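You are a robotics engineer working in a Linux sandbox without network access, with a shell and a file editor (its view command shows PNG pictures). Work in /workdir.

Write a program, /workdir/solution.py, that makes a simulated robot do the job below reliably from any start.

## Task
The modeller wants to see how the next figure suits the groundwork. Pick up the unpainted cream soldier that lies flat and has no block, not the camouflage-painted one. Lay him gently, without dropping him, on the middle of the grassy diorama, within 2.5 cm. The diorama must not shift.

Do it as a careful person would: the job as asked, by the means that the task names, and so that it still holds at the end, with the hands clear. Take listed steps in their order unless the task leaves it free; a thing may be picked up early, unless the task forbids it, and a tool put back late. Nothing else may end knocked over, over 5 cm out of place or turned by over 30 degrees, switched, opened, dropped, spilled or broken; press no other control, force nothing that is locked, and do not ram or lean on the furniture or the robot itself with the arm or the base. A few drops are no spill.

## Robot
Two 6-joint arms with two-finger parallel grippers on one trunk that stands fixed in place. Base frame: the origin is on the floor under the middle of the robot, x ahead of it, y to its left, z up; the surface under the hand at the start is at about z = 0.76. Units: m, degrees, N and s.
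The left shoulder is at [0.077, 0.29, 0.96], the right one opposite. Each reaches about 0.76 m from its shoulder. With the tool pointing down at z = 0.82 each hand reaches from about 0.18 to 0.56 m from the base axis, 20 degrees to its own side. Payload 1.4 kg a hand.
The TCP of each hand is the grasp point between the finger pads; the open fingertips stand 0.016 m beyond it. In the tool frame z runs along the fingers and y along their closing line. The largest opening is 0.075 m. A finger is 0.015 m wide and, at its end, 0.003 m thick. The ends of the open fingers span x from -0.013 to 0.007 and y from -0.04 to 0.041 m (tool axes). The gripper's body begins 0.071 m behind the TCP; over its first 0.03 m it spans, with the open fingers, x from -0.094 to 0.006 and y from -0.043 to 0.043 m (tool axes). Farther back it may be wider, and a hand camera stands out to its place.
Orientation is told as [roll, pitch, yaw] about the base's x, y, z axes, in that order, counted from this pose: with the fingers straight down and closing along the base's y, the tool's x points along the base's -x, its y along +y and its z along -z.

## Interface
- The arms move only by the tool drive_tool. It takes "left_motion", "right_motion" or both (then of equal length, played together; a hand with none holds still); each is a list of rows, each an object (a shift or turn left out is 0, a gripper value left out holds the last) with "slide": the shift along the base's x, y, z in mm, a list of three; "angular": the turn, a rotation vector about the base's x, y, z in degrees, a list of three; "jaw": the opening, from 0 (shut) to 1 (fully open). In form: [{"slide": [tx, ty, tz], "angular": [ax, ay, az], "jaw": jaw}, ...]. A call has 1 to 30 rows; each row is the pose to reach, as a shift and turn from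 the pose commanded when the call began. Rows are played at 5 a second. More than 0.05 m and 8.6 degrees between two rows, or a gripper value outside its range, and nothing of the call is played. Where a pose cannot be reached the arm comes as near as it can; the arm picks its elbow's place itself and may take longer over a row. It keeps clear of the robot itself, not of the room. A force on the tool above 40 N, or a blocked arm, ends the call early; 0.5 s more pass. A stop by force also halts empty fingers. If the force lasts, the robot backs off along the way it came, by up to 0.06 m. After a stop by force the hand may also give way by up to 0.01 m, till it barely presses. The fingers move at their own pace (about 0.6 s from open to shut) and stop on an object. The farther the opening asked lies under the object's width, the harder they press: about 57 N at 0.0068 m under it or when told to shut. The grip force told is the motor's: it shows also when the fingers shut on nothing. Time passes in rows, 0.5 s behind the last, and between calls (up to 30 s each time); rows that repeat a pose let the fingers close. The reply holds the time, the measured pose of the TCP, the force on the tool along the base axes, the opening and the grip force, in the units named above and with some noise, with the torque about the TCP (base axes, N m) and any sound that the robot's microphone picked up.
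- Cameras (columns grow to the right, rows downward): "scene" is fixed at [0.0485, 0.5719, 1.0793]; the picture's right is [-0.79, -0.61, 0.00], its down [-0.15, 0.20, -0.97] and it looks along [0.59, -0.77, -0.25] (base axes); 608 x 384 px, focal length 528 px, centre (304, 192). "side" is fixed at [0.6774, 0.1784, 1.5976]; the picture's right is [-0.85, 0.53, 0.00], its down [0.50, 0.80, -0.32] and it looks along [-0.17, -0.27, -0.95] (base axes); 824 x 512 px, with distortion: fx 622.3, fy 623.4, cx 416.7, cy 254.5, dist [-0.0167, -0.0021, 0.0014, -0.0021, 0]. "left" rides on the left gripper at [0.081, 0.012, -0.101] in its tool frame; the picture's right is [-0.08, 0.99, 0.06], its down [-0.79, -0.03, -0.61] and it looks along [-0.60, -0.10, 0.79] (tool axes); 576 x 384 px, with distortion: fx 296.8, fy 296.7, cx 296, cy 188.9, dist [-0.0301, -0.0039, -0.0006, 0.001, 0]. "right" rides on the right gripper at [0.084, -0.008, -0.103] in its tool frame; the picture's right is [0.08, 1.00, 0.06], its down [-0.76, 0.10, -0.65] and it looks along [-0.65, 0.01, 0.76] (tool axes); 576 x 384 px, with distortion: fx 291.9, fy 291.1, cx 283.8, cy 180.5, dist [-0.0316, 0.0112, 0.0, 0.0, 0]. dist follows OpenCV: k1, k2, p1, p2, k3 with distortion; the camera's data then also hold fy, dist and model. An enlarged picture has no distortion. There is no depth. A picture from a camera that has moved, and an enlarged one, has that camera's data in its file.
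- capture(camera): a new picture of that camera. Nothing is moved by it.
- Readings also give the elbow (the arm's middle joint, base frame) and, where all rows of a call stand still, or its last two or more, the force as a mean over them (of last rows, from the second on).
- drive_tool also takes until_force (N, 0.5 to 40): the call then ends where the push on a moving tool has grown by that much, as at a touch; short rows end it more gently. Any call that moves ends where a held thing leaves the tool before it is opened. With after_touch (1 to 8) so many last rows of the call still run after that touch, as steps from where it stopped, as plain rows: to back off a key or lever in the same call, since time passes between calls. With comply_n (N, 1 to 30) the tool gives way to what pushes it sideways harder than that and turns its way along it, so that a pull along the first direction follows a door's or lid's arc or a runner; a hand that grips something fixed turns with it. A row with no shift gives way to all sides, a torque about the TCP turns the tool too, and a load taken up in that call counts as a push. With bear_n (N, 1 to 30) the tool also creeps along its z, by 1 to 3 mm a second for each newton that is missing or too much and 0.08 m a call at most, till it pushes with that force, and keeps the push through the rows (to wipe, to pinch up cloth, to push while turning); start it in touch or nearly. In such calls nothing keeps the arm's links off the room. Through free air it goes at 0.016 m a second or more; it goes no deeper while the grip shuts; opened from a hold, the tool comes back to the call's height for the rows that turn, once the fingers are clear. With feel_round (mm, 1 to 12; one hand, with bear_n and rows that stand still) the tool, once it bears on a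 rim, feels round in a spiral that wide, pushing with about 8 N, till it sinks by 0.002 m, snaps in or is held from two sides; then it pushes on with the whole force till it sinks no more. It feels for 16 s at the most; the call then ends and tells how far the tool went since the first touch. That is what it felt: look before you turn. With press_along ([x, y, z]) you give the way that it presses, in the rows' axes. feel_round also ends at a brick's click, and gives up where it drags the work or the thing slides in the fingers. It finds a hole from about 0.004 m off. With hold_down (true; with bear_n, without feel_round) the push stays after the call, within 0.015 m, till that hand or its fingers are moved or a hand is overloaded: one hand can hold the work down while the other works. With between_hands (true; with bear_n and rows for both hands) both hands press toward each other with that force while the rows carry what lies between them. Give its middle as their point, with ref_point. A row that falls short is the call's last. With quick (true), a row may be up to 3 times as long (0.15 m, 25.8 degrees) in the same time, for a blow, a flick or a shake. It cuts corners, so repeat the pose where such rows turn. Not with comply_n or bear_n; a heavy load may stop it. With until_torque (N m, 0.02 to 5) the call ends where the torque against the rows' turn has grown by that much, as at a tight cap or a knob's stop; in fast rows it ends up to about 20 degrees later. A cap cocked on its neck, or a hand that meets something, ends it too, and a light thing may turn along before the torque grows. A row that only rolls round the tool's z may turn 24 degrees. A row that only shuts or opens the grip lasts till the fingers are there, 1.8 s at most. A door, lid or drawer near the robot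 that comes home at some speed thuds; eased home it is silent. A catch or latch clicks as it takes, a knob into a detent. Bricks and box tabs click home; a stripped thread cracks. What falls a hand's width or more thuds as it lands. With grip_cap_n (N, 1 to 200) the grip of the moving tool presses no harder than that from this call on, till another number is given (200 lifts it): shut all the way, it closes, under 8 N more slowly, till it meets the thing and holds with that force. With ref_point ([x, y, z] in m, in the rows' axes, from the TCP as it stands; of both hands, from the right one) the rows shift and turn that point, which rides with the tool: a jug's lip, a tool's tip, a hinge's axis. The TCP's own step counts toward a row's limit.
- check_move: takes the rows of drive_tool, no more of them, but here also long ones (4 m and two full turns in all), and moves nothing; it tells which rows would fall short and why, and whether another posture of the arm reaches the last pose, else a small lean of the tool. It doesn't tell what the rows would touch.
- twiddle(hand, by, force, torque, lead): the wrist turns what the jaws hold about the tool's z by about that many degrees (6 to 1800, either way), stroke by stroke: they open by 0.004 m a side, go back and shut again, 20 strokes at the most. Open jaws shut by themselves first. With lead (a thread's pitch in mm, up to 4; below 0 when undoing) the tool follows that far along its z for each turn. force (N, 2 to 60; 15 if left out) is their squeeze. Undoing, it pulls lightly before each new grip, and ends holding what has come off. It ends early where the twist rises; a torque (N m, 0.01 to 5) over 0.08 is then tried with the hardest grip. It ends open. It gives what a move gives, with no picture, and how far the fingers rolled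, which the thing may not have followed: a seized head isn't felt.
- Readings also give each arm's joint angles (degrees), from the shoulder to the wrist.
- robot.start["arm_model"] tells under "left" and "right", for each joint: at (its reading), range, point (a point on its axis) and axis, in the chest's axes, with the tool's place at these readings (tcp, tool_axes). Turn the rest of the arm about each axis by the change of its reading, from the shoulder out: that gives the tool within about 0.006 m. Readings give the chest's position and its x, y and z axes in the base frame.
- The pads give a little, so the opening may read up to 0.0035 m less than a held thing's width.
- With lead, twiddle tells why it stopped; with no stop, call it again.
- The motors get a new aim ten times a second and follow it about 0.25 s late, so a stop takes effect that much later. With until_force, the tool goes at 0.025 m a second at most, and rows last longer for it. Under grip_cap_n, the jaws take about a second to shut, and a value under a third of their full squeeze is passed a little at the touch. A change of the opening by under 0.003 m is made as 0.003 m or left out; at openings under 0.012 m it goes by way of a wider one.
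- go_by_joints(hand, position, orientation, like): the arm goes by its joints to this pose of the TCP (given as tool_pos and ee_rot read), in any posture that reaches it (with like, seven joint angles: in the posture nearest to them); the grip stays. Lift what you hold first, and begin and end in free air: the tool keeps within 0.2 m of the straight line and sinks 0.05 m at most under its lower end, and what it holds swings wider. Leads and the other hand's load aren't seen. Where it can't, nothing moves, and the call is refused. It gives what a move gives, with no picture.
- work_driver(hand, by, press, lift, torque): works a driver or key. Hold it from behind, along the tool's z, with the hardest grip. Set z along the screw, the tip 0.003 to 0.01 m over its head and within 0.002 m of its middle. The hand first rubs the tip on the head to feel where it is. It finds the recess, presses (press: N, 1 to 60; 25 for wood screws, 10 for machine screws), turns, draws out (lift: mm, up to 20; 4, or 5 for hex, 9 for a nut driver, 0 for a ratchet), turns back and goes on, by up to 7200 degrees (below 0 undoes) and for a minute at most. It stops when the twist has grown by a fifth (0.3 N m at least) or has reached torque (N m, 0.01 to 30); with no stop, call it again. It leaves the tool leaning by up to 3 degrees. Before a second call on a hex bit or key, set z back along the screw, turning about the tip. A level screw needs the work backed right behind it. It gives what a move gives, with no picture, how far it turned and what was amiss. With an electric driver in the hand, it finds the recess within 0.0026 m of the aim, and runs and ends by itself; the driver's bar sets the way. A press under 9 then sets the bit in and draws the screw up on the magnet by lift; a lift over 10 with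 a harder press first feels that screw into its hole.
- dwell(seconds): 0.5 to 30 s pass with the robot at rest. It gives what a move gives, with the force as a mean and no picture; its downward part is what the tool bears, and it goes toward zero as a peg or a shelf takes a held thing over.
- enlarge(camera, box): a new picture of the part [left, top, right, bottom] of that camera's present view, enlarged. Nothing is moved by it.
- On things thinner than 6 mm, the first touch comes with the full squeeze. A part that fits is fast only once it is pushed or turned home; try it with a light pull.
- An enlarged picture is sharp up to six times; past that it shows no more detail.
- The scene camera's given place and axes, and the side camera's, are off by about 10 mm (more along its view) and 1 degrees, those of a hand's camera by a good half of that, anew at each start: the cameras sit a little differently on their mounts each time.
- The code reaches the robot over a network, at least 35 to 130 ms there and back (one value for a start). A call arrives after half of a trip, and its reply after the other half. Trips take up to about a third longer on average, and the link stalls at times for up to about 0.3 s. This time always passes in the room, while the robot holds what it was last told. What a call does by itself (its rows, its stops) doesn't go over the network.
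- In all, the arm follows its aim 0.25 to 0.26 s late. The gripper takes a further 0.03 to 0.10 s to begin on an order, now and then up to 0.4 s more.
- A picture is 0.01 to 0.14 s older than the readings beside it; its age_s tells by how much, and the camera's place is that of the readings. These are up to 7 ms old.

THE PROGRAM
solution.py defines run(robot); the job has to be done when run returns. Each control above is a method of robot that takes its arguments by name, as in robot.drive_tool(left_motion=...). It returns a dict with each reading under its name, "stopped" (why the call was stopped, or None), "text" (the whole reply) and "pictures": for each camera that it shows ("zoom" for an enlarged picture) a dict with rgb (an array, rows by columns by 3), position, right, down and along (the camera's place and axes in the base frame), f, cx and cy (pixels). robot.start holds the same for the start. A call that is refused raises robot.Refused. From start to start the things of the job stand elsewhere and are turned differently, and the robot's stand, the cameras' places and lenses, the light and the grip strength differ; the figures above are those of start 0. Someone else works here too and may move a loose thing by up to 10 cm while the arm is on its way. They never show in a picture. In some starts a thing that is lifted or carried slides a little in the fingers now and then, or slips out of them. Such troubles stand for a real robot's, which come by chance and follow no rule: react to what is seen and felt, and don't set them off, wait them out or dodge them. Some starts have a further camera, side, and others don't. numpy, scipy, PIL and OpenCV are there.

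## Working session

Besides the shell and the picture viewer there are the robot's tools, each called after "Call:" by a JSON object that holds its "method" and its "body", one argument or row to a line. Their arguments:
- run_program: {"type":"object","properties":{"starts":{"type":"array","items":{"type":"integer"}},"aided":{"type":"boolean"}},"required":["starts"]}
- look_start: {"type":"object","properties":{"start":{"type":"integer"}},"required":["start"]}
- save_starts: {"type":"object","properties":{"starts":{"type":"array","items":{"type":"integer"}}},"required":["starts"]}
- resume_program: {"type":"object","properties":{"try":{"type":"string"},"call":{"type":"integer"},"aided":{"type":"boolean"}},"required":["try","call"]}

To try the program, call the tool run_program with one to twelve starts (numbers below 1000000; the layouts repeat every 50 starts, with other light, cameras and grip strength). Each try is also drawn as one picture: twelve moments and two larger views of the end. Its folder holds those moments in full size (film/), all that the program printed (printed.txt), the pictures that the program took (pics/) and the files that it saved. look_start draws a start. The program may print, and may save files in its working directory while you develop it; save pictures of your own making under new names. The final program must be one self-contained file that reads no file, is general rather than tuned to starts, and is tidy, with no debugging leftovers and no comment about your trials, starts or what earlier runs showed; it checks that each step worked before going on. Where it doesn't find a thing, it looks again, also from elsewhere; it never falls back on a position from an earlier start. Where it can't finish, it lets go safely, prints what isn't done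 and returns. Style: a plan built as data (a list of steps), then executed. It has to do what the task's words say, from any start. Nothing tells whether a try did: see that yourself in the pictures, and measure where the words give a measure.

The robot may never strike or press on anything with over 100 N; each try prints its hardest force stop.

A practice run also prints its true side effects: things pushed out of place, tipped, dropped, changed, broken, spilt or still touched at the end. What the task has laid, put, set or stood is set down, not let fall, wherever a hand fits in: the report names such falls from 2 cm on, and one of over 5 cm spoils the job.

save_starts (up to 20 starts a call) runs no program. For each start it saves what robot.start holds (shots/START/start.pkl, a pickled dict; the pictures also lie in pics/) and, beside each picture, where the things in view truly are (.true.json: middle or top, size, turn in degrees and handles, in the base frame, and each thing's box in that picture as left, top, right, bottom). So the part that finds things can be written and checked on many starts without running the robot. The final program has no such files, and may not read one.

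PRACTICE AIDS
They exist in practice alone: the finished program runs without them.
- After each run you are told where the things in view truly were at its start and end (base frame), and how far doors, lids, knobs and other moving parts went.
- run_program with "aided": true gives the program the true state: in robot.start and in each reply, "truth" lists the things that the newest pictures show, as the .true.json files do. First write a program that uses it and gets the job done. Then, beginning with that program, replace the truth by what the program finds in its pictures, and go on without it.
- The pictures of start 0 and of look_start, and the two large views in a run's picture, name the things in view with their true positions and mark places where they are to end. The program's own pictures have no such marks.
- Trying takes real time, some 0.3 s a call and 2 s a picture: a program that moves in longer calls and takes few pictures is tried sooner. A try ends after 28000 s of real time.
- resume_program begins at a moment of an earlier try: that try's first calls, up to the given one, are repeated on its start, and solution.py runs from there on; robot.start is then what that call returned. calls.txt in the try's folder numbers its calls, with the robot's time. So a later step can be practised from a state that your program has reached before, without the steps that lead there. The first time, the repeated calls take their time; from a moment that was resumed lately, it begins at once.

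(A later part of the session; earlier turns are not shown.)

View /workdir/runs/027_start12113/film.png

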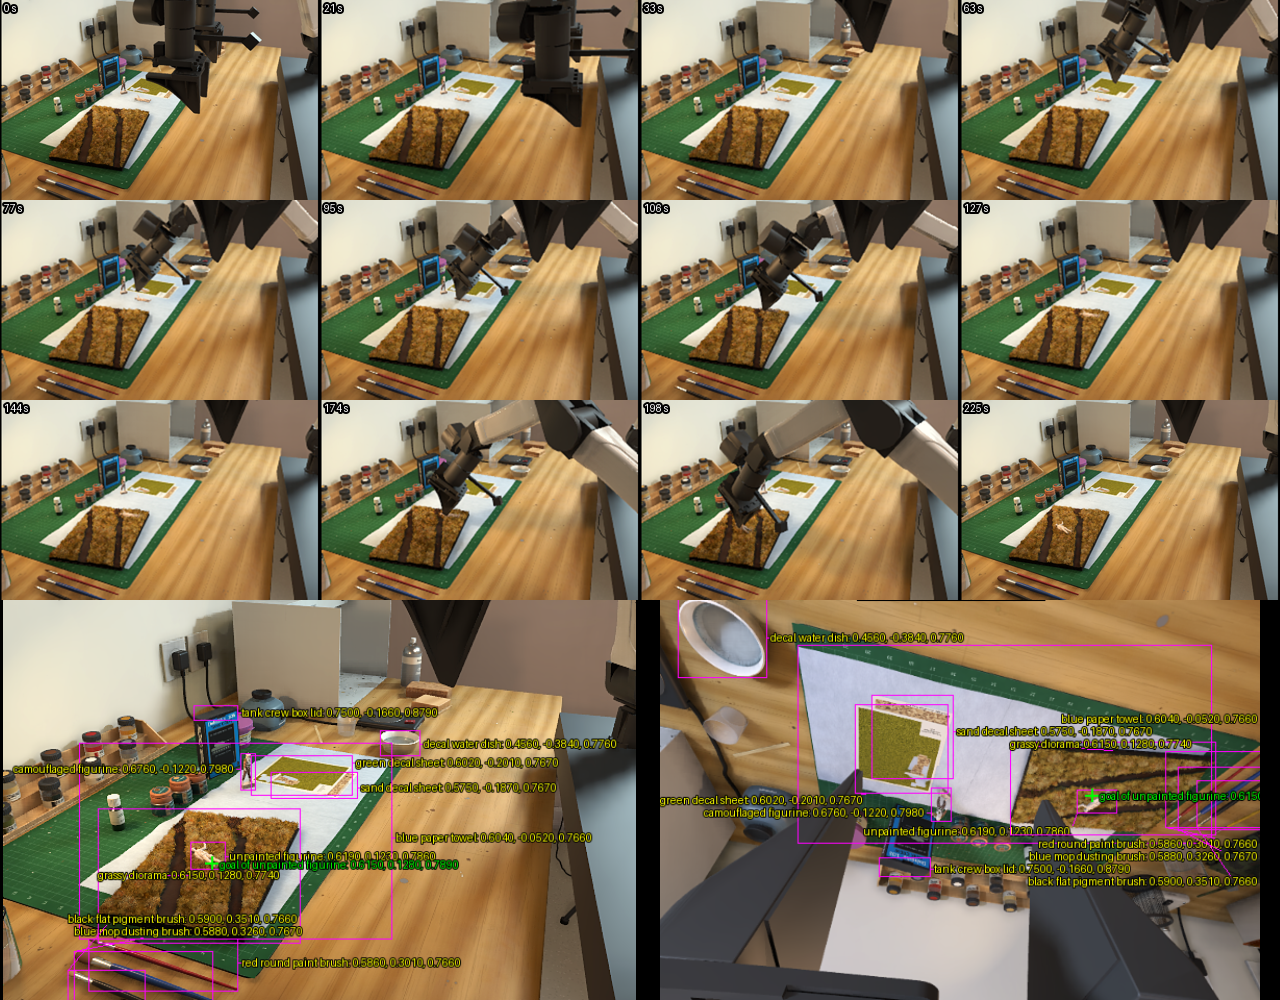

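Call:
{"method": "run_program", "body": {
  "starts": [8921],
  "aided": true
}}

```text
start 8921: the program ran to its end; ended at 137 s after 76 calls; force stops 0; side effects: none; picture: runs/028_start8921/film.png
truly, at the start (base frame, m): unpainted figurine middle [0.559, -0.128, 0.778], turned -90.0 degrees; grassy diorama middle [0.556, 0.047, 0.781], turned 170.0 degrees; sand decal sheet middle [0.543, -0.221, 0.773], its own corners [[0.479, -0.163, 0.773], [0.473, -0.27, 0.773], [0.61, -0.277, 0.773], [0.615, -0.186, 0.773]], 100% lying open; blue paper towel middle [0.569, -0.086, 0.773], its own corners [[0.46, 0.197, 0.773], [0.429, -0.354, 0.773], [0.66, -0.367, 0.773], [0.72, 0.182, 0.773]], 100% lying open; green decal sheet middle [0.57, -0.235, 0.774], its own corners [[0.499, -0.167, 0.775], [0.492, -0.293, 0.775], [0.641, -0.301, 0.774], [0.648, -0.176, 0.774]], 100% lying open; decal water dish middle [0.393, -0.429, 0.783], turned -73.0 degrees; red round paint brush middle [0.544, 0.266, 0.772], turned -3.0 degrees; blue mop dusting brush middle [0.545, 0.291, 0.774], turned -3.0 degrees; black flat pigment brush middle [0.547, 0.316, 0.773], turned -4.0 degrees; yellow liner brush middle [0.548, 0.341, 0.772], turned -3.0 degrees; camouflaged figurine middle [0.643, -0.154, 0.804], turned -133.0 degrees; green craft mat middle [0.648, -0.064, 0.771], turned -93.0 degrees; mixing cup middle [0.545, -0.435, 0.788], turned -92.0 degrees; tank crew box lid middle [0.717, -0.197, 0.889], turned to -0.0 degrees (shut 0.0, open 170.0); water warmer switch middle [0.429, -0.533, 0.792], turned to -7.0 degrees (shut -7.0, open 7.0)
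truly, at the end (base frame, m): unpainted figurine middle [0.556, 0.047, 0.791], turned -58.0 degrees; grassy diorama middle [0.555, 0.047, 0.781], turned 170.0 degrees; sand decal sheet middle [0.543, -0.221, 0.773], its own corners [[0.479, -0.163, 0.773], [0.473, -0.27, 0.773], [0.61, -0.277, 0.773], [0.615, -0.186, 0.773]], 100% lying open; blue paper towel middle [0.569, -0.086, 0.773], its own corners [[0.46, 0.197, 0.773], [0.429, -0.354, 0.773], [0.66, -0.367, 0.773], [0.72, 0.182, 0.773]], 100% lying open; green decal sheet middle [0.57, -0.235, 0.774], its own corners [[0.499, -0.167, 0.775], [0.492, -0.293, 0.775], [0.641, -0.301, 0.774], [0.648, -0.176, 0.774]], 100% lying open; camouflaged figurine middle [0.643, -0.154, 0.804], turned -133.0 degrees; red round paint brush middle [0.544, 0.266, 0.772], turned -3.0 degrees; black flat pigment brush middle [0.547, 0.316, 0.773], turned -4.0 degrees; blue mop dusting brush middle [0.545, 0.291, 0.774], turned -3.0 degrees; decal water dish middle [0.393, -0.429, 0.783], turned -73.0 degrees; tank crew box lid middle [0.717, -0.197, 0.889], turned to -0.0 degrees (shut 0.0, open 170.0); yellow liner brush middle [0.548, 0.341, 0.772], turned -3.0 degrees; green craft mat middle [0.648, -0.064, 0.771], turned -93.0 degrees; tank crew box middle [0.719, -0.198, 0.831], turned -108.0 degrees; rust jar lid middle [0.715, -0.109, 0.809], turned -91.0 degrees
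truly, parts that move: tank crew box lid turns from 0 (shut) to 170 (open) degrees: -0 at the start, -0 to -0 on the way, -0 at the end; water warmer switch turns from -7 (shut) to 7 (open) degrees: -7 at the start, -7 to -7 on the way, -7 at the end; right turret hatch turns from 0 (shut) to 110 (open) degrees: -0 at the start, -0 to -0 on the way, -0 at the end; left turret hatch turns from 0 (shut) to 110 (open) degrees: -0 at the start, -0 to -0 on the way, -0 at the end; tank turret turns from 0 (shut) to 90 (open) degrees: -0 at the start, -0 to -0 on the way, -0 at the end
The soldier lies 0.0 cm from the middle of the diorama.
```

Call:
{"method": "run_program", "body": {
  "starts": [14026,14141,14243,14344,14445,14546,14647,14748,14849,14925,15000,15113]
}}

```text
start 14026: the program ran to its end; ended at 137 s after 73 calls; force stops 0; side effects: none; picture: runs/029_start14026/film.png
truly, at the start (base frame, m): unpainted figurine middle [0.551, -0.051, 0.766], turned -81.0 degrees; grassy diorama middle [0.513, 0.16, 0.769], turned 71.0 degrees; water warmer switch middle [0.493, -0.472, 0.78], turned to -7.0 degrees (shut -7.0, open 7.0); decal water dish middle [0.455, -0.365, 0.771], turned -93.0 degrees; water warmer middle [0.544, -0.491, 0.768], turned -83.0 degrees; square beech plinth middle [0.578, -0.668, 0.769], turned -92.0 degrees; mixing cup middle [0.619, -0.365, 0.776], turned -31.0 degrees; sanding block middle [0.543, -0.748, 0.773], turned 7.0 degrees; red round paint brush middle [0.469, 0.335, 0.761], turned 7.0 degrees; blue mop dusting brush middle [0.466, 0.36, 0.762], turned 7.0 degrees; black flat pigment brush middle [0.463, 0.385, 0.761], turned 6.0 degrees; blue paper towel middle [0.553, -0.007,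 0.761], its own corners [[0.398, 0.253, 0.761], [0.462, -0.295, 0.761], [0.691, -0.269, 0.761], [0.657, 0.283, 0.761]], 100% lying open; wooden stirrer middle [0.682, -0.348, 0.759], turned -64.0 degrees; yellow liner brush middle [0.429, 0.451, 0.76], turned 13.0 degrees; sand decal sheet middle [0.551, -0.145, 0.762], its own corners [[0.478, -0.099, 0.762], [0.491, -0.205, 0.762], [0.627, -0.189, 0.762], [0.616, -0.098, 0.762]], 100% lying open; green craft mat middle [0.628, 0.028, 0.759], turned -83.0 degrees
truly, at the end (base frame, m): unpainted figurine middle [0.518, 0.156, 0.78], turned -97.0 degrees; grassy diorama middle [0.513, 0.16, 0.769], turned 71.0 degrees; sand decal sheet middle [0.551, -0.145, 0.762], its own corners [[0.478, -0.099, 0.762], [0.491, -0.205, 0.762], [0.627, -0.189, 0.762], [0.616, -0.098, 0.762]], 100% lying open; green decal sheet middle [0.58, -0.154, 0.762], its own corners [[0.499, -0.099, 0.763], [0.513, -0.224, 0.763], [0.662, -0.207, 0.763], [0.647, -0.082, 0.763]], 100% lying open; blue paper towel middle [0.553, -0.007, 0.761], its own corners [[0.398, 0.253, 0.761], [0.462, -0.295, 0.761], [0.691, -0.269, 0.761], [0.657, 0.283, 0.761]], 100% lying open; decal water dish middle [0.455, -0.365, 0.771], turned -93.0 degrees; red round paint brush middle [0.469, 0.335, 0.761], turned 7.0 degrees; camouflaged figurine middle [0.638, -0.062, 0.793], turned -123.0 degrees; blue mop dusting brush middle [0.466, 0.36, 0.762], turned 7.0 degrees; black flat pigment brush middle [0.463, 0.385, 0.761], turned 6.0 degrees; tank crew box lid middle [0.719, -0.092, 0.863], turned to -0.0 degrees (shut 0.0, open 170.0); yellow liner brush middle [0.429, 0.451, 0.76], turned 13.0 degrees; green craft mat middle [0.628, 0.028, 0.759],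 turned -83.0 degrees; tank crew box middle [0.721, -0.092, 0.812], turned -98.0 degrees; rust jar lid middle [0.702, -0.005, 0.798], turned -81.0 degrees; mixing cup middle [0.619, -0.365, 0.776], turned -31.0 degrees
truly, parts that move: water warmer switch turns from -7 (shut) to 7 (open) degrees: -7 at the start, -7 to -7 on the way, -7 at the end; right turret hatch turns from 0 (shut) to 110 (open) degrees: -0 at the start, -0 to -0 on the way, -0 at the end; tank crew box lid turns from 0 (shut) to 170 (open) degrees: -0 at the start, -0 to -0 on the way, -0 at the end
The soldier lies 0.6 cm from the middle of the diorama.

start 14141: the program ran to its end; ended at 132 s after 73 calls; force stops 0; side effects: none; picture: runs/029_start14141/film.png
truly, at the start (base frame, m): unpainted figurine middle [0.528, -0.099, 0.764], turned -86.0 degrees; grassy diorama middle [0.507, 0.072, 0.767], turned 82.0 degrees; blue mop dusting brush middle [0.442, 0.322, 0.76], turned 0.0 degrees; red round paint brush middle [0.484, 0.294, 0.759], turned 2.0 degrees; sand decal sheet middle [0.52, -0.193, 0.76], its own corners [[0.452, -0.139, 0.76], [0.454, -0.246, 0.76], [0.591, -0.243, 0.76], [0.589, -0.152, 0.76]], 100% lying open; blue paper towel middle [0.535, -0.055, 0.759], its own corners [[0.406, 0.218, 0.759], [0.416, -0.333, 0.759], [0.647, -0.329, 0.759], [0.666, 0.223, 0.759]], 100% lying open; green decal sheet middle [0.547, -0.204, 0.76], its own corners [[0.472, -0.142, 0.761], [0.474, -0.267, 0.761], [0.623, -0.265, 0.76], [0.621, -0.139, 0.76]], 100% lying open; black flat pigment brush middle [0.483, 0.344, 0.759], turned 0.0 degrees; decal water dish middle [0.396, -0.406, 0.769], turned -98.0 degrees; yellow liner brush middle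 [0.483, 0.369, 0.758], turned 1.0 degrees; camouflaged figurine middle [0.614, -0.118, 0.791], turned -128.0 degrees; green craft mat middle [0.613, -0.027, 0.757], turned -89.0 degrees; tank crew box lid middle [0.692, -0.155, 0.873], turned to -0.0 degrees (shut 0.0, open 170.0); dark earth jar lid middle [0.688, 0.019, 0.796], turned -82.0 degrees; mixing cup middle [0.53, -0.418, 0.774], turned -63.0 degrees; rinsing jar middle [0.623, 0.345, 0.791], turned -91.0 degrees
truly, at the end (base frame, m): unpainted figurine middle [0.508, 0.07, 0.779], turned -50.0 degrees; grassy diorama middle [0.507, 0.073, 0.767], turned 82.0 degrees; sand decal sheet middle [0.52, -0.193, 0.76], its own corners [[0.452, -0.139, 0.76], [0.454, -0.246, 0.76], [0.591, -0.243, 0.76], [0.589, -0.152, 0.76]], 100% lying open; blue paper towel middle [0.535, -0.055, 0.759], its own corners [[0.406, 0.218, 0.759], [0.416, -0.333, 0.759], [0.647, -0.329, 0.759], [0.666, 0.223, 0.759]], 100% lying open; green decal sheet middle [0.547, -0.204, 0.76], its own corners [[0.472, -0.142, 0.761], [0.474, -0.267, 0.761], [0.623, -0.265, 0.76], [0.621, -0.139, 0.76]], 100% lying open; blue mop dusting brush middle [0.442, 0.322, 0.76], turned 0.0 degrees; camouflaged figurine middle [0.614, -0.118, 0.791], turned -128.0 degrees; red round paint brush middle [0.484, 0.294, 0.759], turned 2.0 degrees; tank crew box lid middle [0.692, -0.155, 0.873], turned to -0.0 degrees (shut 0.0, open 170.0); black flat pigment brush middle [0.483, 0.344, 0.759], turned 0.0 degrees; decal water dish middle [0.396, -0.406, 0.769], turned -98.0 degrees; yellow liner brush middle [0.483, 0.369, 0.758], turned 1.0 degrees; green craft mat middle [0.613, -0.027, 0.757], turned -89.0 degrees; tank crew box middle [0.694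, -0.156, 0.816], turned -104.0 degrees; rust jar lid middle [0.683, -0.067, 0.796], turned -87.0 degrees; dry mud jar lid middle [0.687, -0.028, 0.796], turned -92.0 degrees
truly, parts that move: tank crew box lid turns from 0 (shut) to 170 (open) degrees: -0 at the start, -0 to -0 on the way, -0 at the end; water warmer switch turns from -7 (shut) to 7 (open) degrees: -7 at the start, -7 to -7 on the way, -7 at the end; right turret hatch turns from 0 (shut) to 110 (open) degrees: -0 at the start, -0 to -0 on the way, -0 at the end
The soldier lies 0.0 cm from the middle of the diorama.

start 14243: the program ran to its end; ended at 132 s after 73 calls; force stops 0; side effects: none; picture: runs/029_start14243/film.png
truly, at the start (base frame, m): unpainted figurine middle [0.532, -0.135, 0.766], turned -85.0 degrees; grassy diorama middle [0.509, 0.057, 0.769], turned -79.0 degrees; water warmer switch middle [0.44, -0.55, 0.779], turned to -7.0 degrees (shut -7.0, open 7.0); decal water dish middle [0.423, -0.442, 0.771], turned -144.0 degrees; red round paint brush middle [0.481, 0.256, 0.76], turned 3.0 degrees; water warmer middle [0.489, -0.574, 0.767], turned -88.0 degrees; blue mop dusting brush middle [0.481, 0.281, 0.762], turned 2.0 degrees; black flat pigment brush middle [0.48, 0.306, 0.761], turned 1.0 degrees; square beech plinth middle [0.483, -0.699, 0.769], turned -78.0 degrees; mixing cup middle [0.537, -0.465, 0.776], turned -38.0 degrees; yellow liner brush middle [0.507, 0.354, 0.76], turned 10.0 degrees; right turret hatch middle [0.499, 0.446, 0.826], turned to -0.0 degrees (shut 0.0, open 110.0); rinsing jar middle [0.635, 0.302, 0.793], turned -124.0 degrees; blue paper towel middle [0.538, -0.092, 0.761], its own corners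 [[0.404, 0.18, 0.761], [0.423, -0.372, 0.761], [0.654, -0.364, 0.761], [0.665, 0.189, 0.761]], 100% lying open; tank turret middle [0.504, 0.462, 0.815], turned to -0.0 degrees (shut 0.0, open 90.0); sanding block middle [0.468, -0.83, 0.773], turned 2.0 degrees
truly, at the end (base frame, m): unpainted figurine middle [0.507, 0.051, 0.78], turned -51.0 degrees; grassy diorama middle [0.509, 0.057, 0.769], turned -79.0 degrees; blue paper towel middle [0.538, -0.092, 0.761], its own corners [[0.404, 0.18, 0.761], [0.423, -0.372, 0.761], [0.654, -0.364, 0.761], [0.665, 0.189, 0.761]], 100% lying open; sand decal sheet middle [0.525, -0.229, 0.761], its own corners [[0.456, -0.177, 0.761], [0.459, -0.284, 0.761], [0.596, -0.279, 0.761], [0.593, -0.187, 0.761]], 100% lying open; red round paint brush middle [0.481, 0.256, 0.76], turned 3.0 degrees; green decal sheet middle [0.552, -0.24, 0.762], its own corners [[0.476, -0.179, 0.763], [0.48, -0.305, 0.763], [0.63, -0.3, 0.762], [0.625, -0.174, 0.762]], 100% lying open; black flat pigment brush middle [0.48, 0.306, 0.761], turned 1.0 degrees; blue mop dusting brush middle [0.481, 0.281, 0.762], turned 2.0 degrees; camouflaged figurine middle [0.618, -0.153, 0.792], turned -127.0 degrees; right turret hatch middle [0.499, 0.446, 0.826], turned to -0.0 degrees (shut 0.0, open 110.0); tank crew box lid middle [0.696, -0.19, 0.863], turned to -0.0 degrees (shut 0.0, open 170.0); green craft mat middle [0.615, -0.063, 0.759], turned -88.0 degrees; yellow liner brush middle [0.507, 0.354, 0.76], turned 10.0 degrees; tank turret middle [0.504, 0.462, 0.815], turned to -0.0 degrees (shut 0.0, open 90.0); left turret hatch middle [0.502, 0.478, 0.826], turned to -0.0 degrees (shut 0.0, open 110.0); rust jar lid middle [0.686, -0.102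, 0.797], turned -86.0 degrees
truly, parts that move: water warmer switch turns from -7 (shut) to 7 (open) degrees: -7 at the start, -7 to -7 on the way, -7 at the end; right turret hatch turns from 0 (shut) to 110 (open) degrees: -0 at the start, -0 to -0 on the way, -0 at the end; tank turret turns from 0 (shut) to 90 (open) degrees: -0 at the start, -0 to -0 on the way, -0 at the end; left turret hatch turns from 0 (shut) to 110 (open) degrees: -0 at the start, -0 to -0 on the way, -0 at the end; tank crew box lid turns from 0 (shut) to 170 (open) degrees: -0 at the start, -0 to -0 on the way, -0 at the end
The soldier lies 0.4 cm from the middle of the diorama.

start 14344: the program ran to its end; ended at 136 s after 75 calls; force stops 0; side effects: none; picture: runs/029_start14344/film.png
truly, at the start (base frame, m): unpainted figurine middle [0.594, -0.138, 0.775], turned -85.0 degrees; grassy diorama middle [0.559, 0.089, 0.778], turned 55.0 degrees; water warmer switch middle [0.501, -0.553, 0.789], turned to -7.0 degrees (shut -7.0, open 7.0); water warmer middle [0.551, -0.576, 0.777], turned -88.0 degrees; decal water dish middle [0.569, -0.46, 0.78], turned -88.0 degrees; red round paint brush middle [0.543, 0.254, 0.77], turned 3.0 degrees; square beech plinth middle [0.524, -0.737, 0.778], turned -123.0 degrees; blue mop dusting brush middle [0.536, 0.277, 0.771], turned 4.0 degrees; black flat pigment brush middle [0.541, 0.304, 0.77], turned 1.0 degrees; yellow liner brush middle [0.505, 0.345, 0.769], turned -8.0 degrees; blue paper towel middle [0.6, -0.094, 0.77], its own corners [[0.466, 0.177, 0.77], [0.485, -0.374, 0.77], [0.716, -0.367, 0.77], [0.726, 0.186, 0.77]], 100% lying open; wooden stirrer middle [0.656, -0.453, 0.768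], turned -48.0 degrees; mixing cup middle [0.665, -0.429, 0.785], turned -87.0 degrees; sanding block middle [0.53, -0.832, 0.782], turned 2.0 degrees; sand decal sheet middle [0.586, -0.232, 0.771], its own corners [[0.518, -0.179, 0.771], [0.521, -0.286, 0.771], [0.658, -0.281, 0.771], [0.655, -0.19, 0.771]], 100% lying open; green craft mat middle [0.677, -0.065, 0.768], turned -88.0 degrees
truly, at the end (base frame, m): unpainted figurine middle [0.56, 0.092, 0.789], turned -55.0 degrees; grassy diorama middle [0.559, 0.089, 0.778], turned 55.0 degrees; blue paper towel middle [0.6, -0.094, 0.77], its own corners [[0.466, 0.177, 0.77], [0.485, -0.374, 0.77], [0.716, -0.367, 0.77], [0.726, 0.186, 0.77]], 100% lying open; sand decal sheet middle [0.586, -0.232, 0.771], its own corners [[0.518, -0.179, 0.771], [0.521, -0.286, 0.771], [0.658, -0.281, 0.771], [0.655, -0.19, 0.771]], 100% lying open; yellow liner brush middle [0.505, 0.345, 0.769], turned -8.0 degrees; red round paint brush middle [0.543, 0.254, 0.77], turned 3.0 degrees; blue mop dusting brush middle [0.536, 0.277, 0.771], turned 4.0 degrees; green decal sheet middle [0.614, -0.243, 0.771], its own corners [[0.538, -0.182, 0.772], [0.542, -0.307, 0.772], [0.691, -0.302, 0.772], [0.687, -0.177, 0.772]], 100% lying open; black flat pigment brush middle [0.541, 0.304, 0.77], turned 1.0 degrees; right turret hatch middle [0.519, 0.46, 0.836], turned to -0.0 degrees (shut 0.0, open 110.0); camouflaged figurine middle [0.68, -0.156, 0.802], turned -127.0 degrees; tank turret middle [0.521, 0.476, 0.824], turned to -0.0 degrees (shut 0.0, open 90.0); left turret hatch middle [0.517, 0.492, 0.836], turned to -0.0 degrees (shut 0.0, open 110.0); green craft mat middle [0.677, -0.065, 0.768], turned -88.0 degrees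; tank crew box lid middle [0.758, -0.192, 0.879], turned to -0.0 degrees (shut 0.0, open 170.0); model tank middle [0.522, 0.476, 0.788], turned 3.0 degrees
truly, parts that move: water warmer switch turns from -7 (shut) to 7 (open) degrees: -7 at the start, -7 to -7 on the way, -7 at the end; right turret hatch turns from 0 (shut) to 110 (open) degrees: -0 at the start, -0 to -0 on the way, -0 at the end; tank turret turns from 0 (shut) to 90 (open) degrees: -0 at the start, -0 to -0 on the way, -0 at the end; left turret hatch turns from 0 (shut) to 110 (open) degrees: -0 at the start, -0 to -0 on the way, -0 at the end; tank crew box lid turns from 0 (shut) to 170 (open) degrees: -0 at the start, -0 to -0 on the way, -0 at the end; tank barrel turns from 0 (shut) to 20 (open) degrees: -0 at the start, -0 to -0 on the way, -0 at the end
The soldier lies 0.4 cm from the middle of the diorama.

start 14445: the program ran to its end; ended at 140 s after 72 calls; force stops 0; side effects: none; picture: runs/029_start14445/film.png
truly, at the start (base frame, m): unpainted figurine middle [0.532, -0.105, 0.76], turned -84.0 degrees; grassy diorama middle [0.472, 0.094, 0.763], turned -90.0 degrees; water warmer switch middle [0.452, -0.522, 0.774], turned to -7.0 degrees (shut -7.0, open 7.0); decal water dish middle [0.437, -0.431, 0.766], turned -77.0 degrees; water warmer middle [0.503, -0.544, 0.762], turned -86.0 degrees; square beech plinth middle [0.49, -0.689, 0.763], turned -78.0 degrees; mixing cup middle [0.557, -0.413, 0.77], turned -50.0 degrees; sanding block middle [0.489, -0.801, 0.767], turned 4.0 degrees; red round paint brush middle [0.47, 0.285, 0.755], turned 4.0 degrees; blue mop dusting brush middle [0.468, 0.31, 0.757], turned 4.0 degrees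; black flat pigment brush middle [0.466, 0.335, 0.756], turned 3.0 degrees; blue paper towel middle [0.537, -0.061, 0.756], its own corners [[0.395, 0.206, 0.756], [0.43, -0.344, 0.756], [0.661, -0.33, 0.756], [0.655, 0.223, 0.756]], 100% lying open; wooden stirrer middle [0.673, -0.407, 0.753], turned -70.0 degrees; sand decal sheet middle [0.528, -0.199, 0.756], its own corners [[0.457, -0.149, 0.756], [0.464, -0.255, 0.756], [0.601, -0.246, 0.756], [0.595, -0.155, 0.756]], 100% lying open; green decal sheet middle [0.556, -0.209, 0.756], its own corners [[0.478, -0.15, 0.757], [0.486, -0.276, 0.757], [0.635, -0.266, 0.757], [0.627, -0.141, 0.757]], 100% lying open; yellow liner brush middle [0.434, 0.395, 0.754], turned -7.0 degrees
truly, at the end (base frame, m): unpainted figurine middle [0.47, 0.093, 0.776], turned -49.0 degrees; grassy diorama middle [0.472, 0.094, 0.763], turned -90.0 degrees; sand decal sheet middle [0.528, -0.199, 0.756], its own corners [[0.457, -0.149, 0.756], [0.464, -0.255, 0.756], [0.601, -0.246, 0.756], [0.595, -0.155, 0.756]], 100% lying open; blue paper towel middle [0.537, -0.061, 0.756], its own corners [[0.395, 0.206, 0.756], [0.43, -0.344, 0.756], [0.661, -0.33, 0.756], [0.655, 0.223, 0.756]], 100% lying open; red round paint brush middle [0.47, 0.285, 0.755], turned 4.0 degrees; green decal sheet middle [0.556, -0.209, 0.756], its own corners [[0.478, -0.15, 0.757], [0.486, -0.276, 0.757], [0.635, -0.266, 0.757], [0.627, -0.141, 0.757]], 100% lying open; blue mop dusting brush middle [0.468, 0.31, 0.757], turned 4.0 degrees; black flat pigment brush middle [0.466, 0.335, 0.756], turned 3.0 degrees; camouflaged figurine middle [0.619, -0.12, 0.787], turned -126.0 degrees; yellow liner brush middle [0.434, 0.395, 0.754], turned -7.0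 degrees; tank crew box lid middle [0.698, -0.154, 0.865], turned to -0.0 degrees (shut 0.0, open 170.0); green craft mat middle [0.613, -0.03, 0.754], turned -86.0 degrees; decal water dish middle [0.437, -0.431, 0.766], turned -77.0 degrees; rust jar lid middle [0.685, -0.066, 0.792], turned -84.0 degrees; tank crew box middle [0.7, -0.154, 0.81], turned -101.0 degrees
truly, parts that move: water warmer switch turns from -7 (shut) to 7 (open) degrees: -7 at the start, -7 to -7 on the way, -7 at the end; right turret hatch turns from 0 (shut) to 110 (open) degrees: -0 at the start, -0 to -0 on the way, -0 at the end; tank turret turns from 0 (shut) to 90 (open) degrees: -0 at the start, -0 to -0 on the way, -0 at the end; left turret hatch turns from 0 (shut) to 110 (open) degrees: -0 at the start, -0 to -0 on the way, -0 at the end; tank barrel turns from 0 (shut) to 20 (open) degrees: -0 at the start, -0 to -0 on the way, -0 at the end; tank crew box lid turns from 0 (shut) to 170 (open) degrees: -0 at the start, -0 to -0 on the way, -0 at the end
The soldier lies 0.1 cm from the middle of the diorama.

start 14546: the program ran to its end; ended at 139 s after 71 calls; force stops 0; side effects: none; picture: runs/029_start14546/film.png
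truly, at the start (base frame, m): unpainted figurine middle [0.523, -0.124, 0.774], turned -88.0 degrees; grassy diorama middle [0.551, 0.128, 0.777], turned -4.0 degrees; sand decal sheet middle [0.511, -0.218, 0.769], its own corners [[0.445, -0.162, 0.769], [0.443, -0.269, 0.769], [0.58, -0.271, 0.769], [0.582, -0.179, 0.769]], 100% lying open; blue paper towel middle [0.531, -0.081, 0.769], its own corners [[0.41, 0.197, 0.769], [0.403, -0.355, 0.769], [0.634, -0.359, 0.769], [0.671, 0.193, 0.769]], 100% lying open; green decal sheet middle [0.538, -0.23, 0.77], its own corners [[0.465, -0.165, 0.771], [0.463, -0.291, 0.77], [0.612, -0.293, 0.77], [0.614, -0.168, 0.77]], 100% lying open; red round paint brush middle [0.491, 0.269, 0.768], turned 0.0 degrees; blue mop dusting brush middle [0.491, 0.294, 0.77], turned -1.0 degrees; black flat pigment brush middle [0.492, 0.319, 0.769], turned -2.0 degrees; camouflaged figurine middle [0.608, -0.146, 0.8], turned -130.0 degrees; decal water dish middle [0.382, -0.431, 0.779], turned -132.0 degrees; yellow liner brush middle [0.492, 0.344, 0.768], turned -1.0 degrees; green craft mat middle [0.609, -0.056, 0.767], turned -91.0 degrees; right turret hatch middle [0.504, 0.437, 0.834], turned to -0.0 degrees (shut 0.0, open 110.0); tank crew box lid middle [0.684, -0.186, 0.871], turned to -0.0 degrees (shut 0.0, open 170.0); tank turret middle [0.51, 0.452, 0.823], turned to -0.0 degrees (shut 0.0, open 90.0); left turret hatch middle [0.509, 0.468, 0.834], turned to -0.0 degrees (shut 0.0, open 110.0)
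truly, at the end (base frame, m): unpainted figurine middle [0.551, 0.124, 0.787], turned -101.0 degrees; grassy diorama middle [0.551, 0.128, 0.777], turned -4.0 degrees; sand decal sheet middle [0.511, -0.218, 0.769], its own corners [[0.445, -0.162, 0.769], [0.443, -0.269, 0.769], [0.58, -0.271, 0.769], [0.582, -0.179, 0.769]], 100% lying open; blue paper towel middle [0.531, -0.081, 0.769], its own corners [[0.41, 0.197, 0.769], [0.403, -0.355, 0.769], [0.634, -0.359, 0.769], [0.671, 0.193, 0.769]], 100% lying open; green decal sheet middle [0.538, -0.23, 0.77], its own corners [[0.465, -0.165, 0.771], [0.463, -0.291, 0.77], [0.612, -0.293, 0.77], [0.614, -0.168, 0.77]], 100% lying open; camouflaged figurine middle [0.608, -0.146, 0.8], turned -130.0 degrees; red round paint brush middle [0.491, 0.269, 0.768], turned 0.0 degrees; blue mop dusting brush middle [0.491, 0.294, 0.77], turned -1.0 degrees; black flat pigment brush middle [0.492, 0.319, 0.769], turned -2.0 degrees; tank crew box lid middle [0.684, -0.186, 0.871], turned to -0.0 degrees (shut 0.0, open 170.0); yellow liner brush middle [0.492, 0.344, 0.768], turned -1.0 degrees; green craft mat middle [0.609, -0.056, 0.767], turned -91.0 degrees; right turret hatch middle [0.504, 0.437, 0.834], turned to -0.0 degrees (shut 0.0, open 110.0); tank turret middle [0.51, 0.452, 0.823], turned to -0.0 degrees (shut 0.0, open 90.0); rust jar lid middle [0.678, -0.098, 0.805], turned -89.0 degrees; left turret hatch middle [0.509, 0.468, 0.834], turned to -0.0 degrees (shut 0.0, open 110.0)
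truly, parts that move: right turret hatch turns from 0 (shut) to 110 (open) degrees: -0 at the start, -0 to -0 on the way, -0 at the end; tank crew box lid turns from 0 (shut) to 170 (open) degrees: -0 at the start, -0 to -0 on the way, -0 at the end; tank turret turns from 0 (shut) to 90 (open) degrees: -0 at the start, -0 to -0 on the way, -0 at the end; left turret hatch turns from 0 (shut) to 110 (open) degrees: -0 at the start, -0 to -0 on the way, -0 at the end; water warmer switch turns from -7 (shut) to 7 (open) degrees: -7 at the start, -7 to -7 on the way, -7 at the end
The soldier lies 0.3 cm from the middle of the diorama.

start 14647: the program ran to its end; ended at 136 s after 71 calls; force stops 0; side effects: none; picture: runs/029_start14647/film.png
truly, at the start (base frame, m): unpainted figurine middle [0.578, -0.138, 0.763], turned -87.0 degrees; grassy diorama middle [0.562, 0.072, 0.766], turned 120.0 degrees; decal water dish middle [0.448, -0.44, 0.768], turned -68.0 degrees; water warmer switch middle [0.472, -0.55, 0.777], turned to -7.0 degrees (shut -7.0, open 7.0); water warmer middle [0.52, -0.575, 0.765], turned -90.0 degrees; red round paint brush middle [0.541, 0.255, 0.758], turned 1.0 degrees; black flat pigment brush middle [0.527, 0.301, 0.758], turned 2.0 degrees; blue mop dusting brush middle [0.542, 0.28, 0.759], turned 0.0 degrees; yellow liner brush middle [0.515, 0.336, 0.757], turned 5.0 degrees; mixing cup middle [0.628, -0.457, 0.773], turned -78.0 degrees; square beech plinth middle [0.538, -0.712, 0.766], turned -76.0 degrees; blue paper towel middle [0.586, -0.095, 0.758], its own corners [[0.462, 0.181, 0.758], [0.461, -0.371, 0.758], [0.693, -0.371, 0.758], [0.722, 0.181, 0.758]], 100% lying open
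truly, at the end (base frame, m): unpainted figurine middle [0.564, 0.069, 0.777], turned -55.0 degrees; grassy diorama middle [0.562, 0.072, 0.766], turned 120.0 degrees; blue paper towel middle [0.586, -0.095, 0.758], its own corners [[0.462, 0.181, 0.758], [0.461, -0.371, 0.758], [0.693, -0.371, 0.758], [0.722, 0.181, 0.758]], 100% lying open; sand decal sheet middle [0.568, -0.232, 0.759], its own corners [[0.501, -0.177, 0.759], [0.501, -0.284, 0.759], [0.638, -0.284, 0.759], [0.638, -0.193, 0.759]], 100% lying open; green decal sheet middle [0.595, -0.244, 0.759], its own corners [[0.521, -0.18, 0.76], [0.521, -0.306, 0.76], [0.67, -0.306, 0.76], [0.67, -0.18, 0.76]], 100% lying open; black flat pigment brush middle [0.527, 0.301, 0.758], turned 2.0 degrees; red round paint brush middle [0.541, 0.255, 0.758], turned 1.0 degrees; yellow liner brush middle [0.515, 0.336, 0.757], turned 5.0 degrees; blue mop dusting brush middle [0.542, 0.28, 0.759], turned 0.0 degrees; camouflaged figurine middle [0.664, -0.159, 0.79], turned -129.0 degrees; green craft mat middle [0.664, -0.069, 0.756], turned -90.0 degrees; tank crew box lid middle [0.741, -0.198, 0.87], turned to -0.0 degrees (shut 0.0, open 170.0); decal water dish middle [0.448, -0.44, 0.768], turned -68.0 degrees
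truly, parts that move: water warmer switch turns from -7 (shut) to 7 (open) degrees: -7 at the start, -7 to -7 on the way, -7 at the end; tank crew box lid turns from 0 (shut) to 170 (open) degrees: -0 at the start, -0 to -0 on the way, -0 at the end; right turret hatch turns from 0 (shut) to 110 (open) degrees: -0 at the start, -0 to -0 on the way, -0 at the end
The soldier lies 0.2 cm from the middle of the diorama.

start 14748: the program ran to its end; ended at 142 s after 77 calls; force stops 0; side effects: none; picture: runs/029_start14748/film.png
truly, at the start (base frame, m): unpainted figurine middle [0.562, -0.075, 0.759], turned -85.0 degrees; grassy diorama middle [0.515, 0.14, 0.762], turned -63.0 degrees; water warmer switch middle [0.472, -0.491, 0.772], turned to -7.0 degrees (shut -7.0, open 7.0); decal water dish middle [0.453, -0.384, 0.764], turned -126.0 degrees; water warmer middle [0.522, -0.514, 0.76], turned -88.0 degrees; square beech plinth middle [0.468, -0.672, 0.761], turned -79.0 degrees; mixing cup middle [0.606, -0.379, 0.769], turned -121.0 degrees; sanding block middle [0.503, -0.77, 0.765], turned 2.0 degrees; red round paint brush middle [0.509, 0.316, 0.753], turned 3.0 degrees; blue mop dusting brush middle [0.508, 0.341, 0.755], turned 2.0 degrees; yellow liner brush middle [0.495, 0.377, 0.753], turned 7.0 degrees; wooden stirrer middle [0.662, -0.384, 0.751], turned -76.0 degrees; black flat pigment brush middle [0.505, 0.425, 0.754], turned -6.0 degrees; blue paper towel middle [0.568, -0.032, 0.754], its own corners [[0.432, 0.239, 0.754], [0.455, -0.313, 0.754], [0.686, -0.304, 0.754], [0.693, 0.249, 0.754]], 100% lying open; primer spray can middle [0.576, -0.842, 0.809], turned -88.0 degrees; right turret hatch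 middle [0.516, 0.495, 0.819], turned to -0.0 degrees (shut 0.0, open 110.0)
truly, at the end (base frame, m): unpainted figurine middle [0.518, 0.135, 0.773], turned -46.0 degrees; grassy diorama middle [0.515, 0.14, 0.762], turned -63.0 degrees; sand decal sheet middle [0.555, -0.17, 0.754], its own corners [[0.486, -0.118, 0.754], [0.491, -0.224, 0.754], [0.628, -0.219, 0.754], [0.624, -0.127, 0.754]], 100% lying open; green decal sheet middle [0.583, -0.18, 0.755], its own corners [[0.507, -0.12, 0.756], [0.512, -0.246, 0.755], [0.661, -0.24, 0.755], [0.656, -0.114, 0.755]], 100% lying open; blue paper towel middle [0.568, -0.032, 0.754], its own corners [[0.432, 0.239, 0.754], [0.455, -0.313, 0.754], [0.686, -0.304, 0.754], [0.693, 0.249, 0.754]], 100% lying open; red round paint brush middle [0.509, 0.316, 0.753], turned 3.0 degrees; decal water dish middle [0.453, -0.384, 0.764], turned -126.0 degrees; camouflaged figurine middle [0.648, -0.093, 0.785], turned -127.0 degrees; blue mop dusting brush middle [0.508, 0.341, 0.755], turned 2.0 degrees; yellow liner brush middle [0.495, 0.377, 0.753], turned 7.0 degrees; tank crew box lid middle [0.727, -0.129, 0.855], turned to -0.0 degrees (shut 0.0, open 170.0); black flat pigment brush middle [0.505, 0.425, 0.754], turned -6.0 degrees; green craft mat middle [0.645, -0.002, 0.752], turned -88.0 degrees; right turret hatch middle [0.516, 0.495, 0.819], turned to -0.0 degrees (shut 0.0, open 110.0)
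truly, parts that move: water warmer switch turns from -7 (shut) to 7 (open) degrees: -7 at the start, -7 to -7 on the way, -7 at the end; right turret hatch turns from 0 (shut) to 110 (open) degrees: -0 at the start, -0 to -0 on the way, -0 at the end; tank turret turns from 0 (shut) to 90 (open) degrees: -0 at the start, -0 to -0 on the way, -0 at the end; left turret hatch turns from 0 (shut) to 110 (open) degrees: -0 at the start, -0 to -0 on the way, -0 at the end; tank crew box lid turns from 0 (shut) to 170 (open) degrees: -0 at the start, -0 to -0 on the way, -0 at the end
The soldier lies 0.3 cm from the middle of the diorama.

start 14849: the program ran to its end; ended at 127 s after 65 calls; force stops 1, the hardest at 40 N; side effects: none; picture: runs/029_start14849/film.png
truly, at the start (base frame, m): unpainted figurine middle [0.582, -0.072, 0.773], turned -86.0 degrees; grassy diorama middle [0.516, 0.108, 0.776], turned 82.0 degrees; sand decal sheet middle [0.575, -0.167, 0.769], its own corners [[0.506, -0.114, 0.769], [0.509, -0.22, 0.769], [0.646, -0.217, 0.769], [0.644, -0.125, 0.769]], 100% lying open; green decal sheet middle [0.603, -0.178, 0.769], its own corners [[0.527, -0.116, 0.77], [0.53, -0.242, 0.77], [0.679, -0.238, 0.769], [0.676, -0.112, 0.769]], 100% lying open; red round paint brush middle [0.534, 0.32, 0.768], turned 2.0 degrees; decal water dish middle [0.535, -0.374, 0.778], turned -119.0 degrees; blue mop dusting brush middle [0.534, 0.345, 0.769], turned 2.0 degrees; blue paper towel middle [0.589, -0.029, 0.768], its own corners [[0.457, 0.243, 0.768], [0.472, -0.308, 0.768], [0.704, -0.302, 0.768], [0.717, 0.251, 0.768]], 100% lying open; black flat pigment brush middle [0.533, 0.37, 0.768], turned 1.0 degrees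; camouflaged figurine middle [0.669, -0.091, 0.8], turned -128.0 degrees; yellow liner brush middle [0.53, 0.432, 0.767], turned -10.0 degrees; green craft mat middle [0.666, 0.0, 0.766], turned -88.0 degrees; water warmer switch middle [0.488, -0.487, 0.787], turned to -7.0 degrees (shut -7.0, open 7.0); tank crew box lid middle [0.747, -0.128, 0.872], turned to -0.0 degrees (shut 0.0, open 170.0); mixing cup middle [0.646, -0.403, 0.783], turned -122.0 degrees; dark earth jar lid middle [0.741, 0.047, 0.805], turned -81.0 degrees
truly, at the end (base frame, m): unpainted figurine middle [0.518, 0.113, 0.787], turned -48.0 degrees; grassy diorama middle [0.518, 0.11, 0.776], turned 82.0 degrees; sand decal sheet middle [0.575, -0.167, 0.769], its own corners [[0.506, -0.114, 0.769], [0.509, -0.22, 0.769], [0.646, -0.217, 0.769], [0.644, -0.125, 0.769]], 100% lying open; green decal sheet middle [0.603, -0.178, 0.769], its own corners [[0.527, -0.116, 0.77], [0.53, -0.242, 0.77], [0.679, -0.238, 0.769], [0.676, -0.112, 0.769]], 100% lying open; blue paper towel middle [0.589, -0.029, 0.768], its own corners [[0.457, 0.243, 0.768], [0.472, -0.308, 0.768], [0.704, -0.302, 0.768], [0.717, 0.251, 0.768]], 100% lying open; red round paint brush middle [0.534, 0.32, 0.768], turned 2.0 degrees; camouflaged figurine middle [0.669, -0.091, 0.8], turned -128.0 degrees; blue mop dusting brush middle [0.534, 0.345, 0.769], turned 2.0 degrees; black flat pigment brush middle [0.533, 0.37, 0.768], turned 1.0 degrees; decal water dish middle [0.535, -0.374, 0.778], turned -119.0 degrees; tank crew box lid middle [0.747, -0.128, 0.872], turned to -0.0 degrees (shut 0.0, open 170.0); yellow liner brush middle [0.53, 0.432, 0.767], turned -10.0 degrees; green craft mat middle [0.666,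 0.0, 0.766], turned -88.0 degrees
truly, parts that move: water warmer switch turns from -7 (shut) to 7 (open) degrees: -7 at the start, -7 to -7 on the way, -7 at the end; tank crew box lid turns from 0 (shut) to 170 (open) degrees: -0 at the start, -0 to -0 on the way, -0 at the end
Could not yet lay him down: stopped in row 1 (right hand): the force on the tool passed its limit at 40 N (the readings are from after the stop); the commanded pose is now the measured one.
The soldier lies 0.5 cm from the middle of the diorama.

start 14925: the program ran to its end; ended at 198 s after 97 calls; force stops 0; side effects: none; picture: runs/029_start14925/film.png
truly, at the start (base frame, m): unpainted figurine middle [0.574, -0.04, 0.766], turned -84.0 degrees; grassy diorama middle [0.537, 0.21, 0.769], turned 94.0 degrees; water warmer switch middle [0.492, -0.457, 0.78], turned to -7.0 degrees (shut -7.0, open 7.0); water warmer middle [0.543, -0.479, 0.768], turned -87.0 degrees; decal water dish middle [0.541, -0.359, 0.772], turned -44.0 degrees; square beech plinth middle [0.513, -0.641, 0.769], turned -132.0 degrees; red round paint brush middle [0.514, 0.351, 0.761], turned 4.0 degrees; blue mop dusting brush middle [0.512, 0.376, 0.763], turned 3.0 degrees; black flat pigment brush middle [0.511, 0.401, 0.761], turned 2.0 degrees; yellow liner brush middle [0.509, 0.425, 0.76], turned 3.0 degrees; sanding block middle [0.528, -0.735, 0.773], turned 3.0 degrees; mixing cup middle [0.635, -0.324, 0.776], turned -82.0 degrees; wooden stirrer middle [0.68, -0.346, 0.759], turned -75.0 degrees; blue paper towel middle [0.579, 0.004, 0.761], its own corners [[0.438, 0.272, 0.761], [0.471, -0.279, 0.761], [0.702, -0.265, 0.761], [0.698, 0.287, 0.761]],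 100% lying open; spray button middle [0.602, -0.806, 0.885], slid to -0.0 (shut 0.0, open 0.003); primer spray can middle [0.602, -0.806, 0.817], turned -87.0 degrees
truly, at the end (base frame, m): unpainted figurine middle [0.533, 0.21, 0.781], turned -107.0 degrees; grassy diorama middle [0.537, 0.21, 0.769], turned 94.0 degrees; sand decal sheet middle [0.569, -0.134, 0.762], its own corners [[0.499, -0.083, 0.762], [0.506, -0.19, 0.762], [0.642, -0.182, 0.762], [0.637, -0.09, 0.762]], 100% lying open; green decal sheet middle [0.597, -0.144, 0.762], its own corners [[0.519, -0.085, 0.763], [0.527, -0.211, 0.763], [0.676, -0.202, 0.763], [0.668, -0.076, 0.763]], 100% lying open; blue paper towel middle [0.579, 0.004, 0.761], its own corners [[0.438, 0.272, 0.761], [0.471, -0.279, 0.761], [0.702, -0.265, 0.761], [0.698, 0.287, 0.761]], 100% lying open; red round paint brush middle [0.514, 0.351, 0.761], turned 4.0 degrees; decal water dish middle [0.541, -0.359, 0.772], turned -44.0 degrees; camouflaged figurine middle [0.661, -0.056, 0.793], turned -126.0 degrees; blue mop dusting brush middle [0.512, 0.376, 0.763], turned 3.0 degrees; tank crew box lid middle [0.74, -0.09, 0.874], turned to -0.0 degrees (shut 0.0, open 170.0); black flat pigment brush middle [0.511, 0.401, 0.761], turned 2.0 degrees; yellow liner brush middle [0.509, 0.425, 0.76], turned 3.0 degrees; mixing cup middle [0.635, -0.324, 0.776], turned -82.0 degrees; water warmer switch middle [0.492, -0.457, 0.78], turned to -7.0 degrees (shut -7.0, open 7.0)
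truly, parts that move: water warmer switch turns from -7 (shut) to 7 (open) degrees: -7 at the start, -7 to -7 on the way, -7 at the end; spray button slides from 0 (shut) to 3 (open) mm: -0 at the start, -0 to -0 on the way, -0 at the end; tank crew box lid turns from 0 (shut) to 170 (open) degrees: -0 at the start, -0 to -0 on the way, -0 at the end
Could not yet bring the fingers down beside him: the fingers met something on their way down.
The soldier lies 0.2 cm from the middle of the diorama.

start 15000: the program ran to its end; ended at 188 s after 91 calls; force stops 0; side effects: none; picture: runs/029_start15000/film.png
truly, at the start (base frame, m): unpainted figurine middle [0.657, -0.081, 0.768], turned -93.0 degrees; grassy diorama middle [0.616, 0.11, 0.771], turned 86.0 degrees; decal water dish middle [0.497, -0.368, 0.773], turned -75.0 degrees; sand decal sheet middle [0.638, -0.173, 0.763], its own corners [[0.576, -0.112, 0.763], [0.566, -0.219, 0.763], [0.702, -0.232, 0.763], [0.711, -0.141, 0.763]], 100% lying open; green decal sheet middle [0.664, -0.188, 0.764], its own corners [[0.596, -0.117, 0.765], [0.584, -0.242, 0.765], [0.732, -0.257, 0.764], [0.745, -0.132, 0.764]], 100% lying open; blue paper towel middle [0.669, -0.039, 0.763], its own corners [[0.572, 0.248, 0.763], [0.518, -0.301, 0.763], [0.748, -0.324, 0.763], [0.831, 0.222, 0.763]], 100% lying open; red round paint brush middle [0.659, 0.314, 0.762], turned -5.0 degrees; camouflaged figurine middle [0.74, -0.11, 0.794], turned -135.0 degrees; blue mop dusting brush middle [0.661, 0.339, 0.764], turned -6.0 degrees; black flat pigment brush middle [0.663, 0.364, 0.763], turned -7.0 degrees; water warmer switch middle [0.511, -0.48, 0.782], turned to -7.0 degrees (shut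 -7.0, open 7.0); mixing cup middle [0.63, -0.419, 0.778], turned -67.0 degrees; yellow liner brush middle [0.666, 0.389, 0.762], turned -6.0 degrees; green craft mat middle [0.749, -0.02, 0.761], turned -96.0 degrees; tank crew box lid middle [0.813, -0.157, 0.872], turned to -0.0 degrees (shut 0.0, open 170.0)
truly, at the end (base frame, m): unpainted figurine middle [0.603, 0.098, 0.782], turned -61.0 degrees; grassy diorama middle [0.616, 0.11, 0.771], turned 86.0 degrees; decal water dish middle [0.497, -0.368, 0.773], turned -75.0 degrees; sand decal sheet middle [0.638, -0.173, 0.763], its own corners [[0.576, -0.112, 0.763], [0.566, -0.219, 0.763], [0.702, -0.232, 0.763], [0.711, -0.141, 0.763]], 100% lying open; green decal sheet middle [0.664, -0.188, 0.764], its own corners [[0.596, -0.117, 0.765], [0.584, -0.242, 0.765], [0.732, -0.257, 0.764], [0.745, -0.132, 0.764]], 100% lying open; blue paper towel middle [0.669, -0.039, 0.763], its own corners [[0.572, 0.248, 0.763], [0.518, -0.301, 0.763], [0.748, -0.324, 0.763], [0.831, 0.222, 0.763]], 100% lying open
truly, parts that move: water warmer switch turns from -7 (shut) to 7 (open) degrees: -7 at the start, -7 to -7 on the way, -7 at the end; tank crew box lid turns from 0 (shut) to 170 (open) degrees: -0 at the start, -0 to -0 on the way, -0 at the end
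Could not yet bring the fingers down beside him: the fingers met something on their way down.
The soldier lies 1.6 cm from the middle of the diorama.

start 15113: the program ran to its end; ended at 223 s after 135 calls; force stops 0; side effects: none; picture: runs/029_start15113/film.png
truly, at the start (base frame, m): unpainted figurine middle [0.593, -0.094, 0.771], turned -92.0 degrees; grassy diorama middle [0.615, 0.128, 0.774], turned -84.0 degrees; water warmer switch middle [0.455, -0.497, 0.785], turned to -7.0 degrees (shut -7.0, open 7.0); decal water dish middle [0.456, -0.384, 0.776], turned -102.0 degrees; red round paint brush middle [0.586, 0.301, 0.766], turned -4.0 degrees; water warmer middle [0.502, -0.525, 0.773], turned -94.0 degrees; blue mop dusting brush middle [0.588, 0.326, 0.767], turned -4.0 degrees; black flat pigment brush middle [0.59, 0.351, 0.766], turned -5.0 degrees; blue paper towel middle [0.604, -0.052, 0.766], its own corners [[0.501, 0.233, 0.766], [0.458, -0.317, 0.766], [0.689, -0.335, 0.766], [0.761, 0.213, 0.766]], 100% lying open; square beech plinth middle [0.433, -0.676, 0.774], turned -108.0 degrees; mixing cup middle [0.583, -0.434, 0.781], turned -107.0 degrees; yellow liner brush middle [0.602, 0.408, 0.765], turned -14.0 degrees; green craft mat middle [0.684, -0.031, 0.764], turned -94.0 degrees; sand decal sheet middle [0.575, -0.187, 0.767], its own corners [[0.513, -0.127, 0.767], [0.504, -0.234, 0.767], [0.641, -0.244, 0.767], [0.648, -0.153, 0.767]], 100% lying open; camouflaged figurine middle [0.676, -0.122, 0.798], turned -134.0 degrees; sanding block middle [0.452, -0.777, 0.778], turned -4.0 degrees
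truly, at the end (base frame, m): unpainted figurine middle [0.613, 0.126, 0.785], turned -112.0 degrees; grassy diorama middle [0.614, 0.128, 0.774], turned -84.0 degrees; sand decal sheet middle [0.575, -0.187, 0.767], its own corners [[0.513, -0.127, 0.767], [0.505, -0.234, 0.767], [0.641, -0.244, 0.767], [0.648, -0.153, 0.767]], 100% lying open; green decal sheet middle [0.602, -0.201, 0.767], its own corners [[0.533, -0.132, 0.768], [0.523, -0.257, 0.768], [0.672, -0.268, 0.768], [0.682, -0.143, 0.768]], 100% lying open; blue paper towel middle [0.604, -0.052, 0.766], its own corners [[0.499, 0.232, 0.766], [0.459, -0.317, 0.766], [0.69, -0.335, 0.766], [0.759, 0.213, 0.766]], 100% lying open; decal water dish middle [0.456, -0.384, 0.776], turned -102.0 degrees; camouflaged figurine middle [0.677, -0.122, 0.798], turned -133.0 degrees; tank crew box lid middle [0.75, -0.166, 0.879], turned to -0.0 degrees (shut 0.0, open 170.0); red round paint brush middle [0.586, 0.301, 0.766], turned -4.0 degrees; green craft mat middle [0.684, -0.031, 0.764], turned -94.0 degrees; blue mop dusting brush middle [0.588, 0.326, 0.767], turned -4.0 degrees
truly, parts that move: water warmer switch turns from -7 (shut) to 7 (open) degrees: -7 at the start, -7 to -7 on the way, -7 at the end; tank crew box lid turns from 0 (shut) to 170 (open) degrees: -0 at the start, -0 to -0 on the way, -0 at the end
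Could not yet see him lie on the middle: he is 9.4 cm from the middle and has yet to be laid on it.
The soldier lies 0.2 cm from the middle of the diorama.
```

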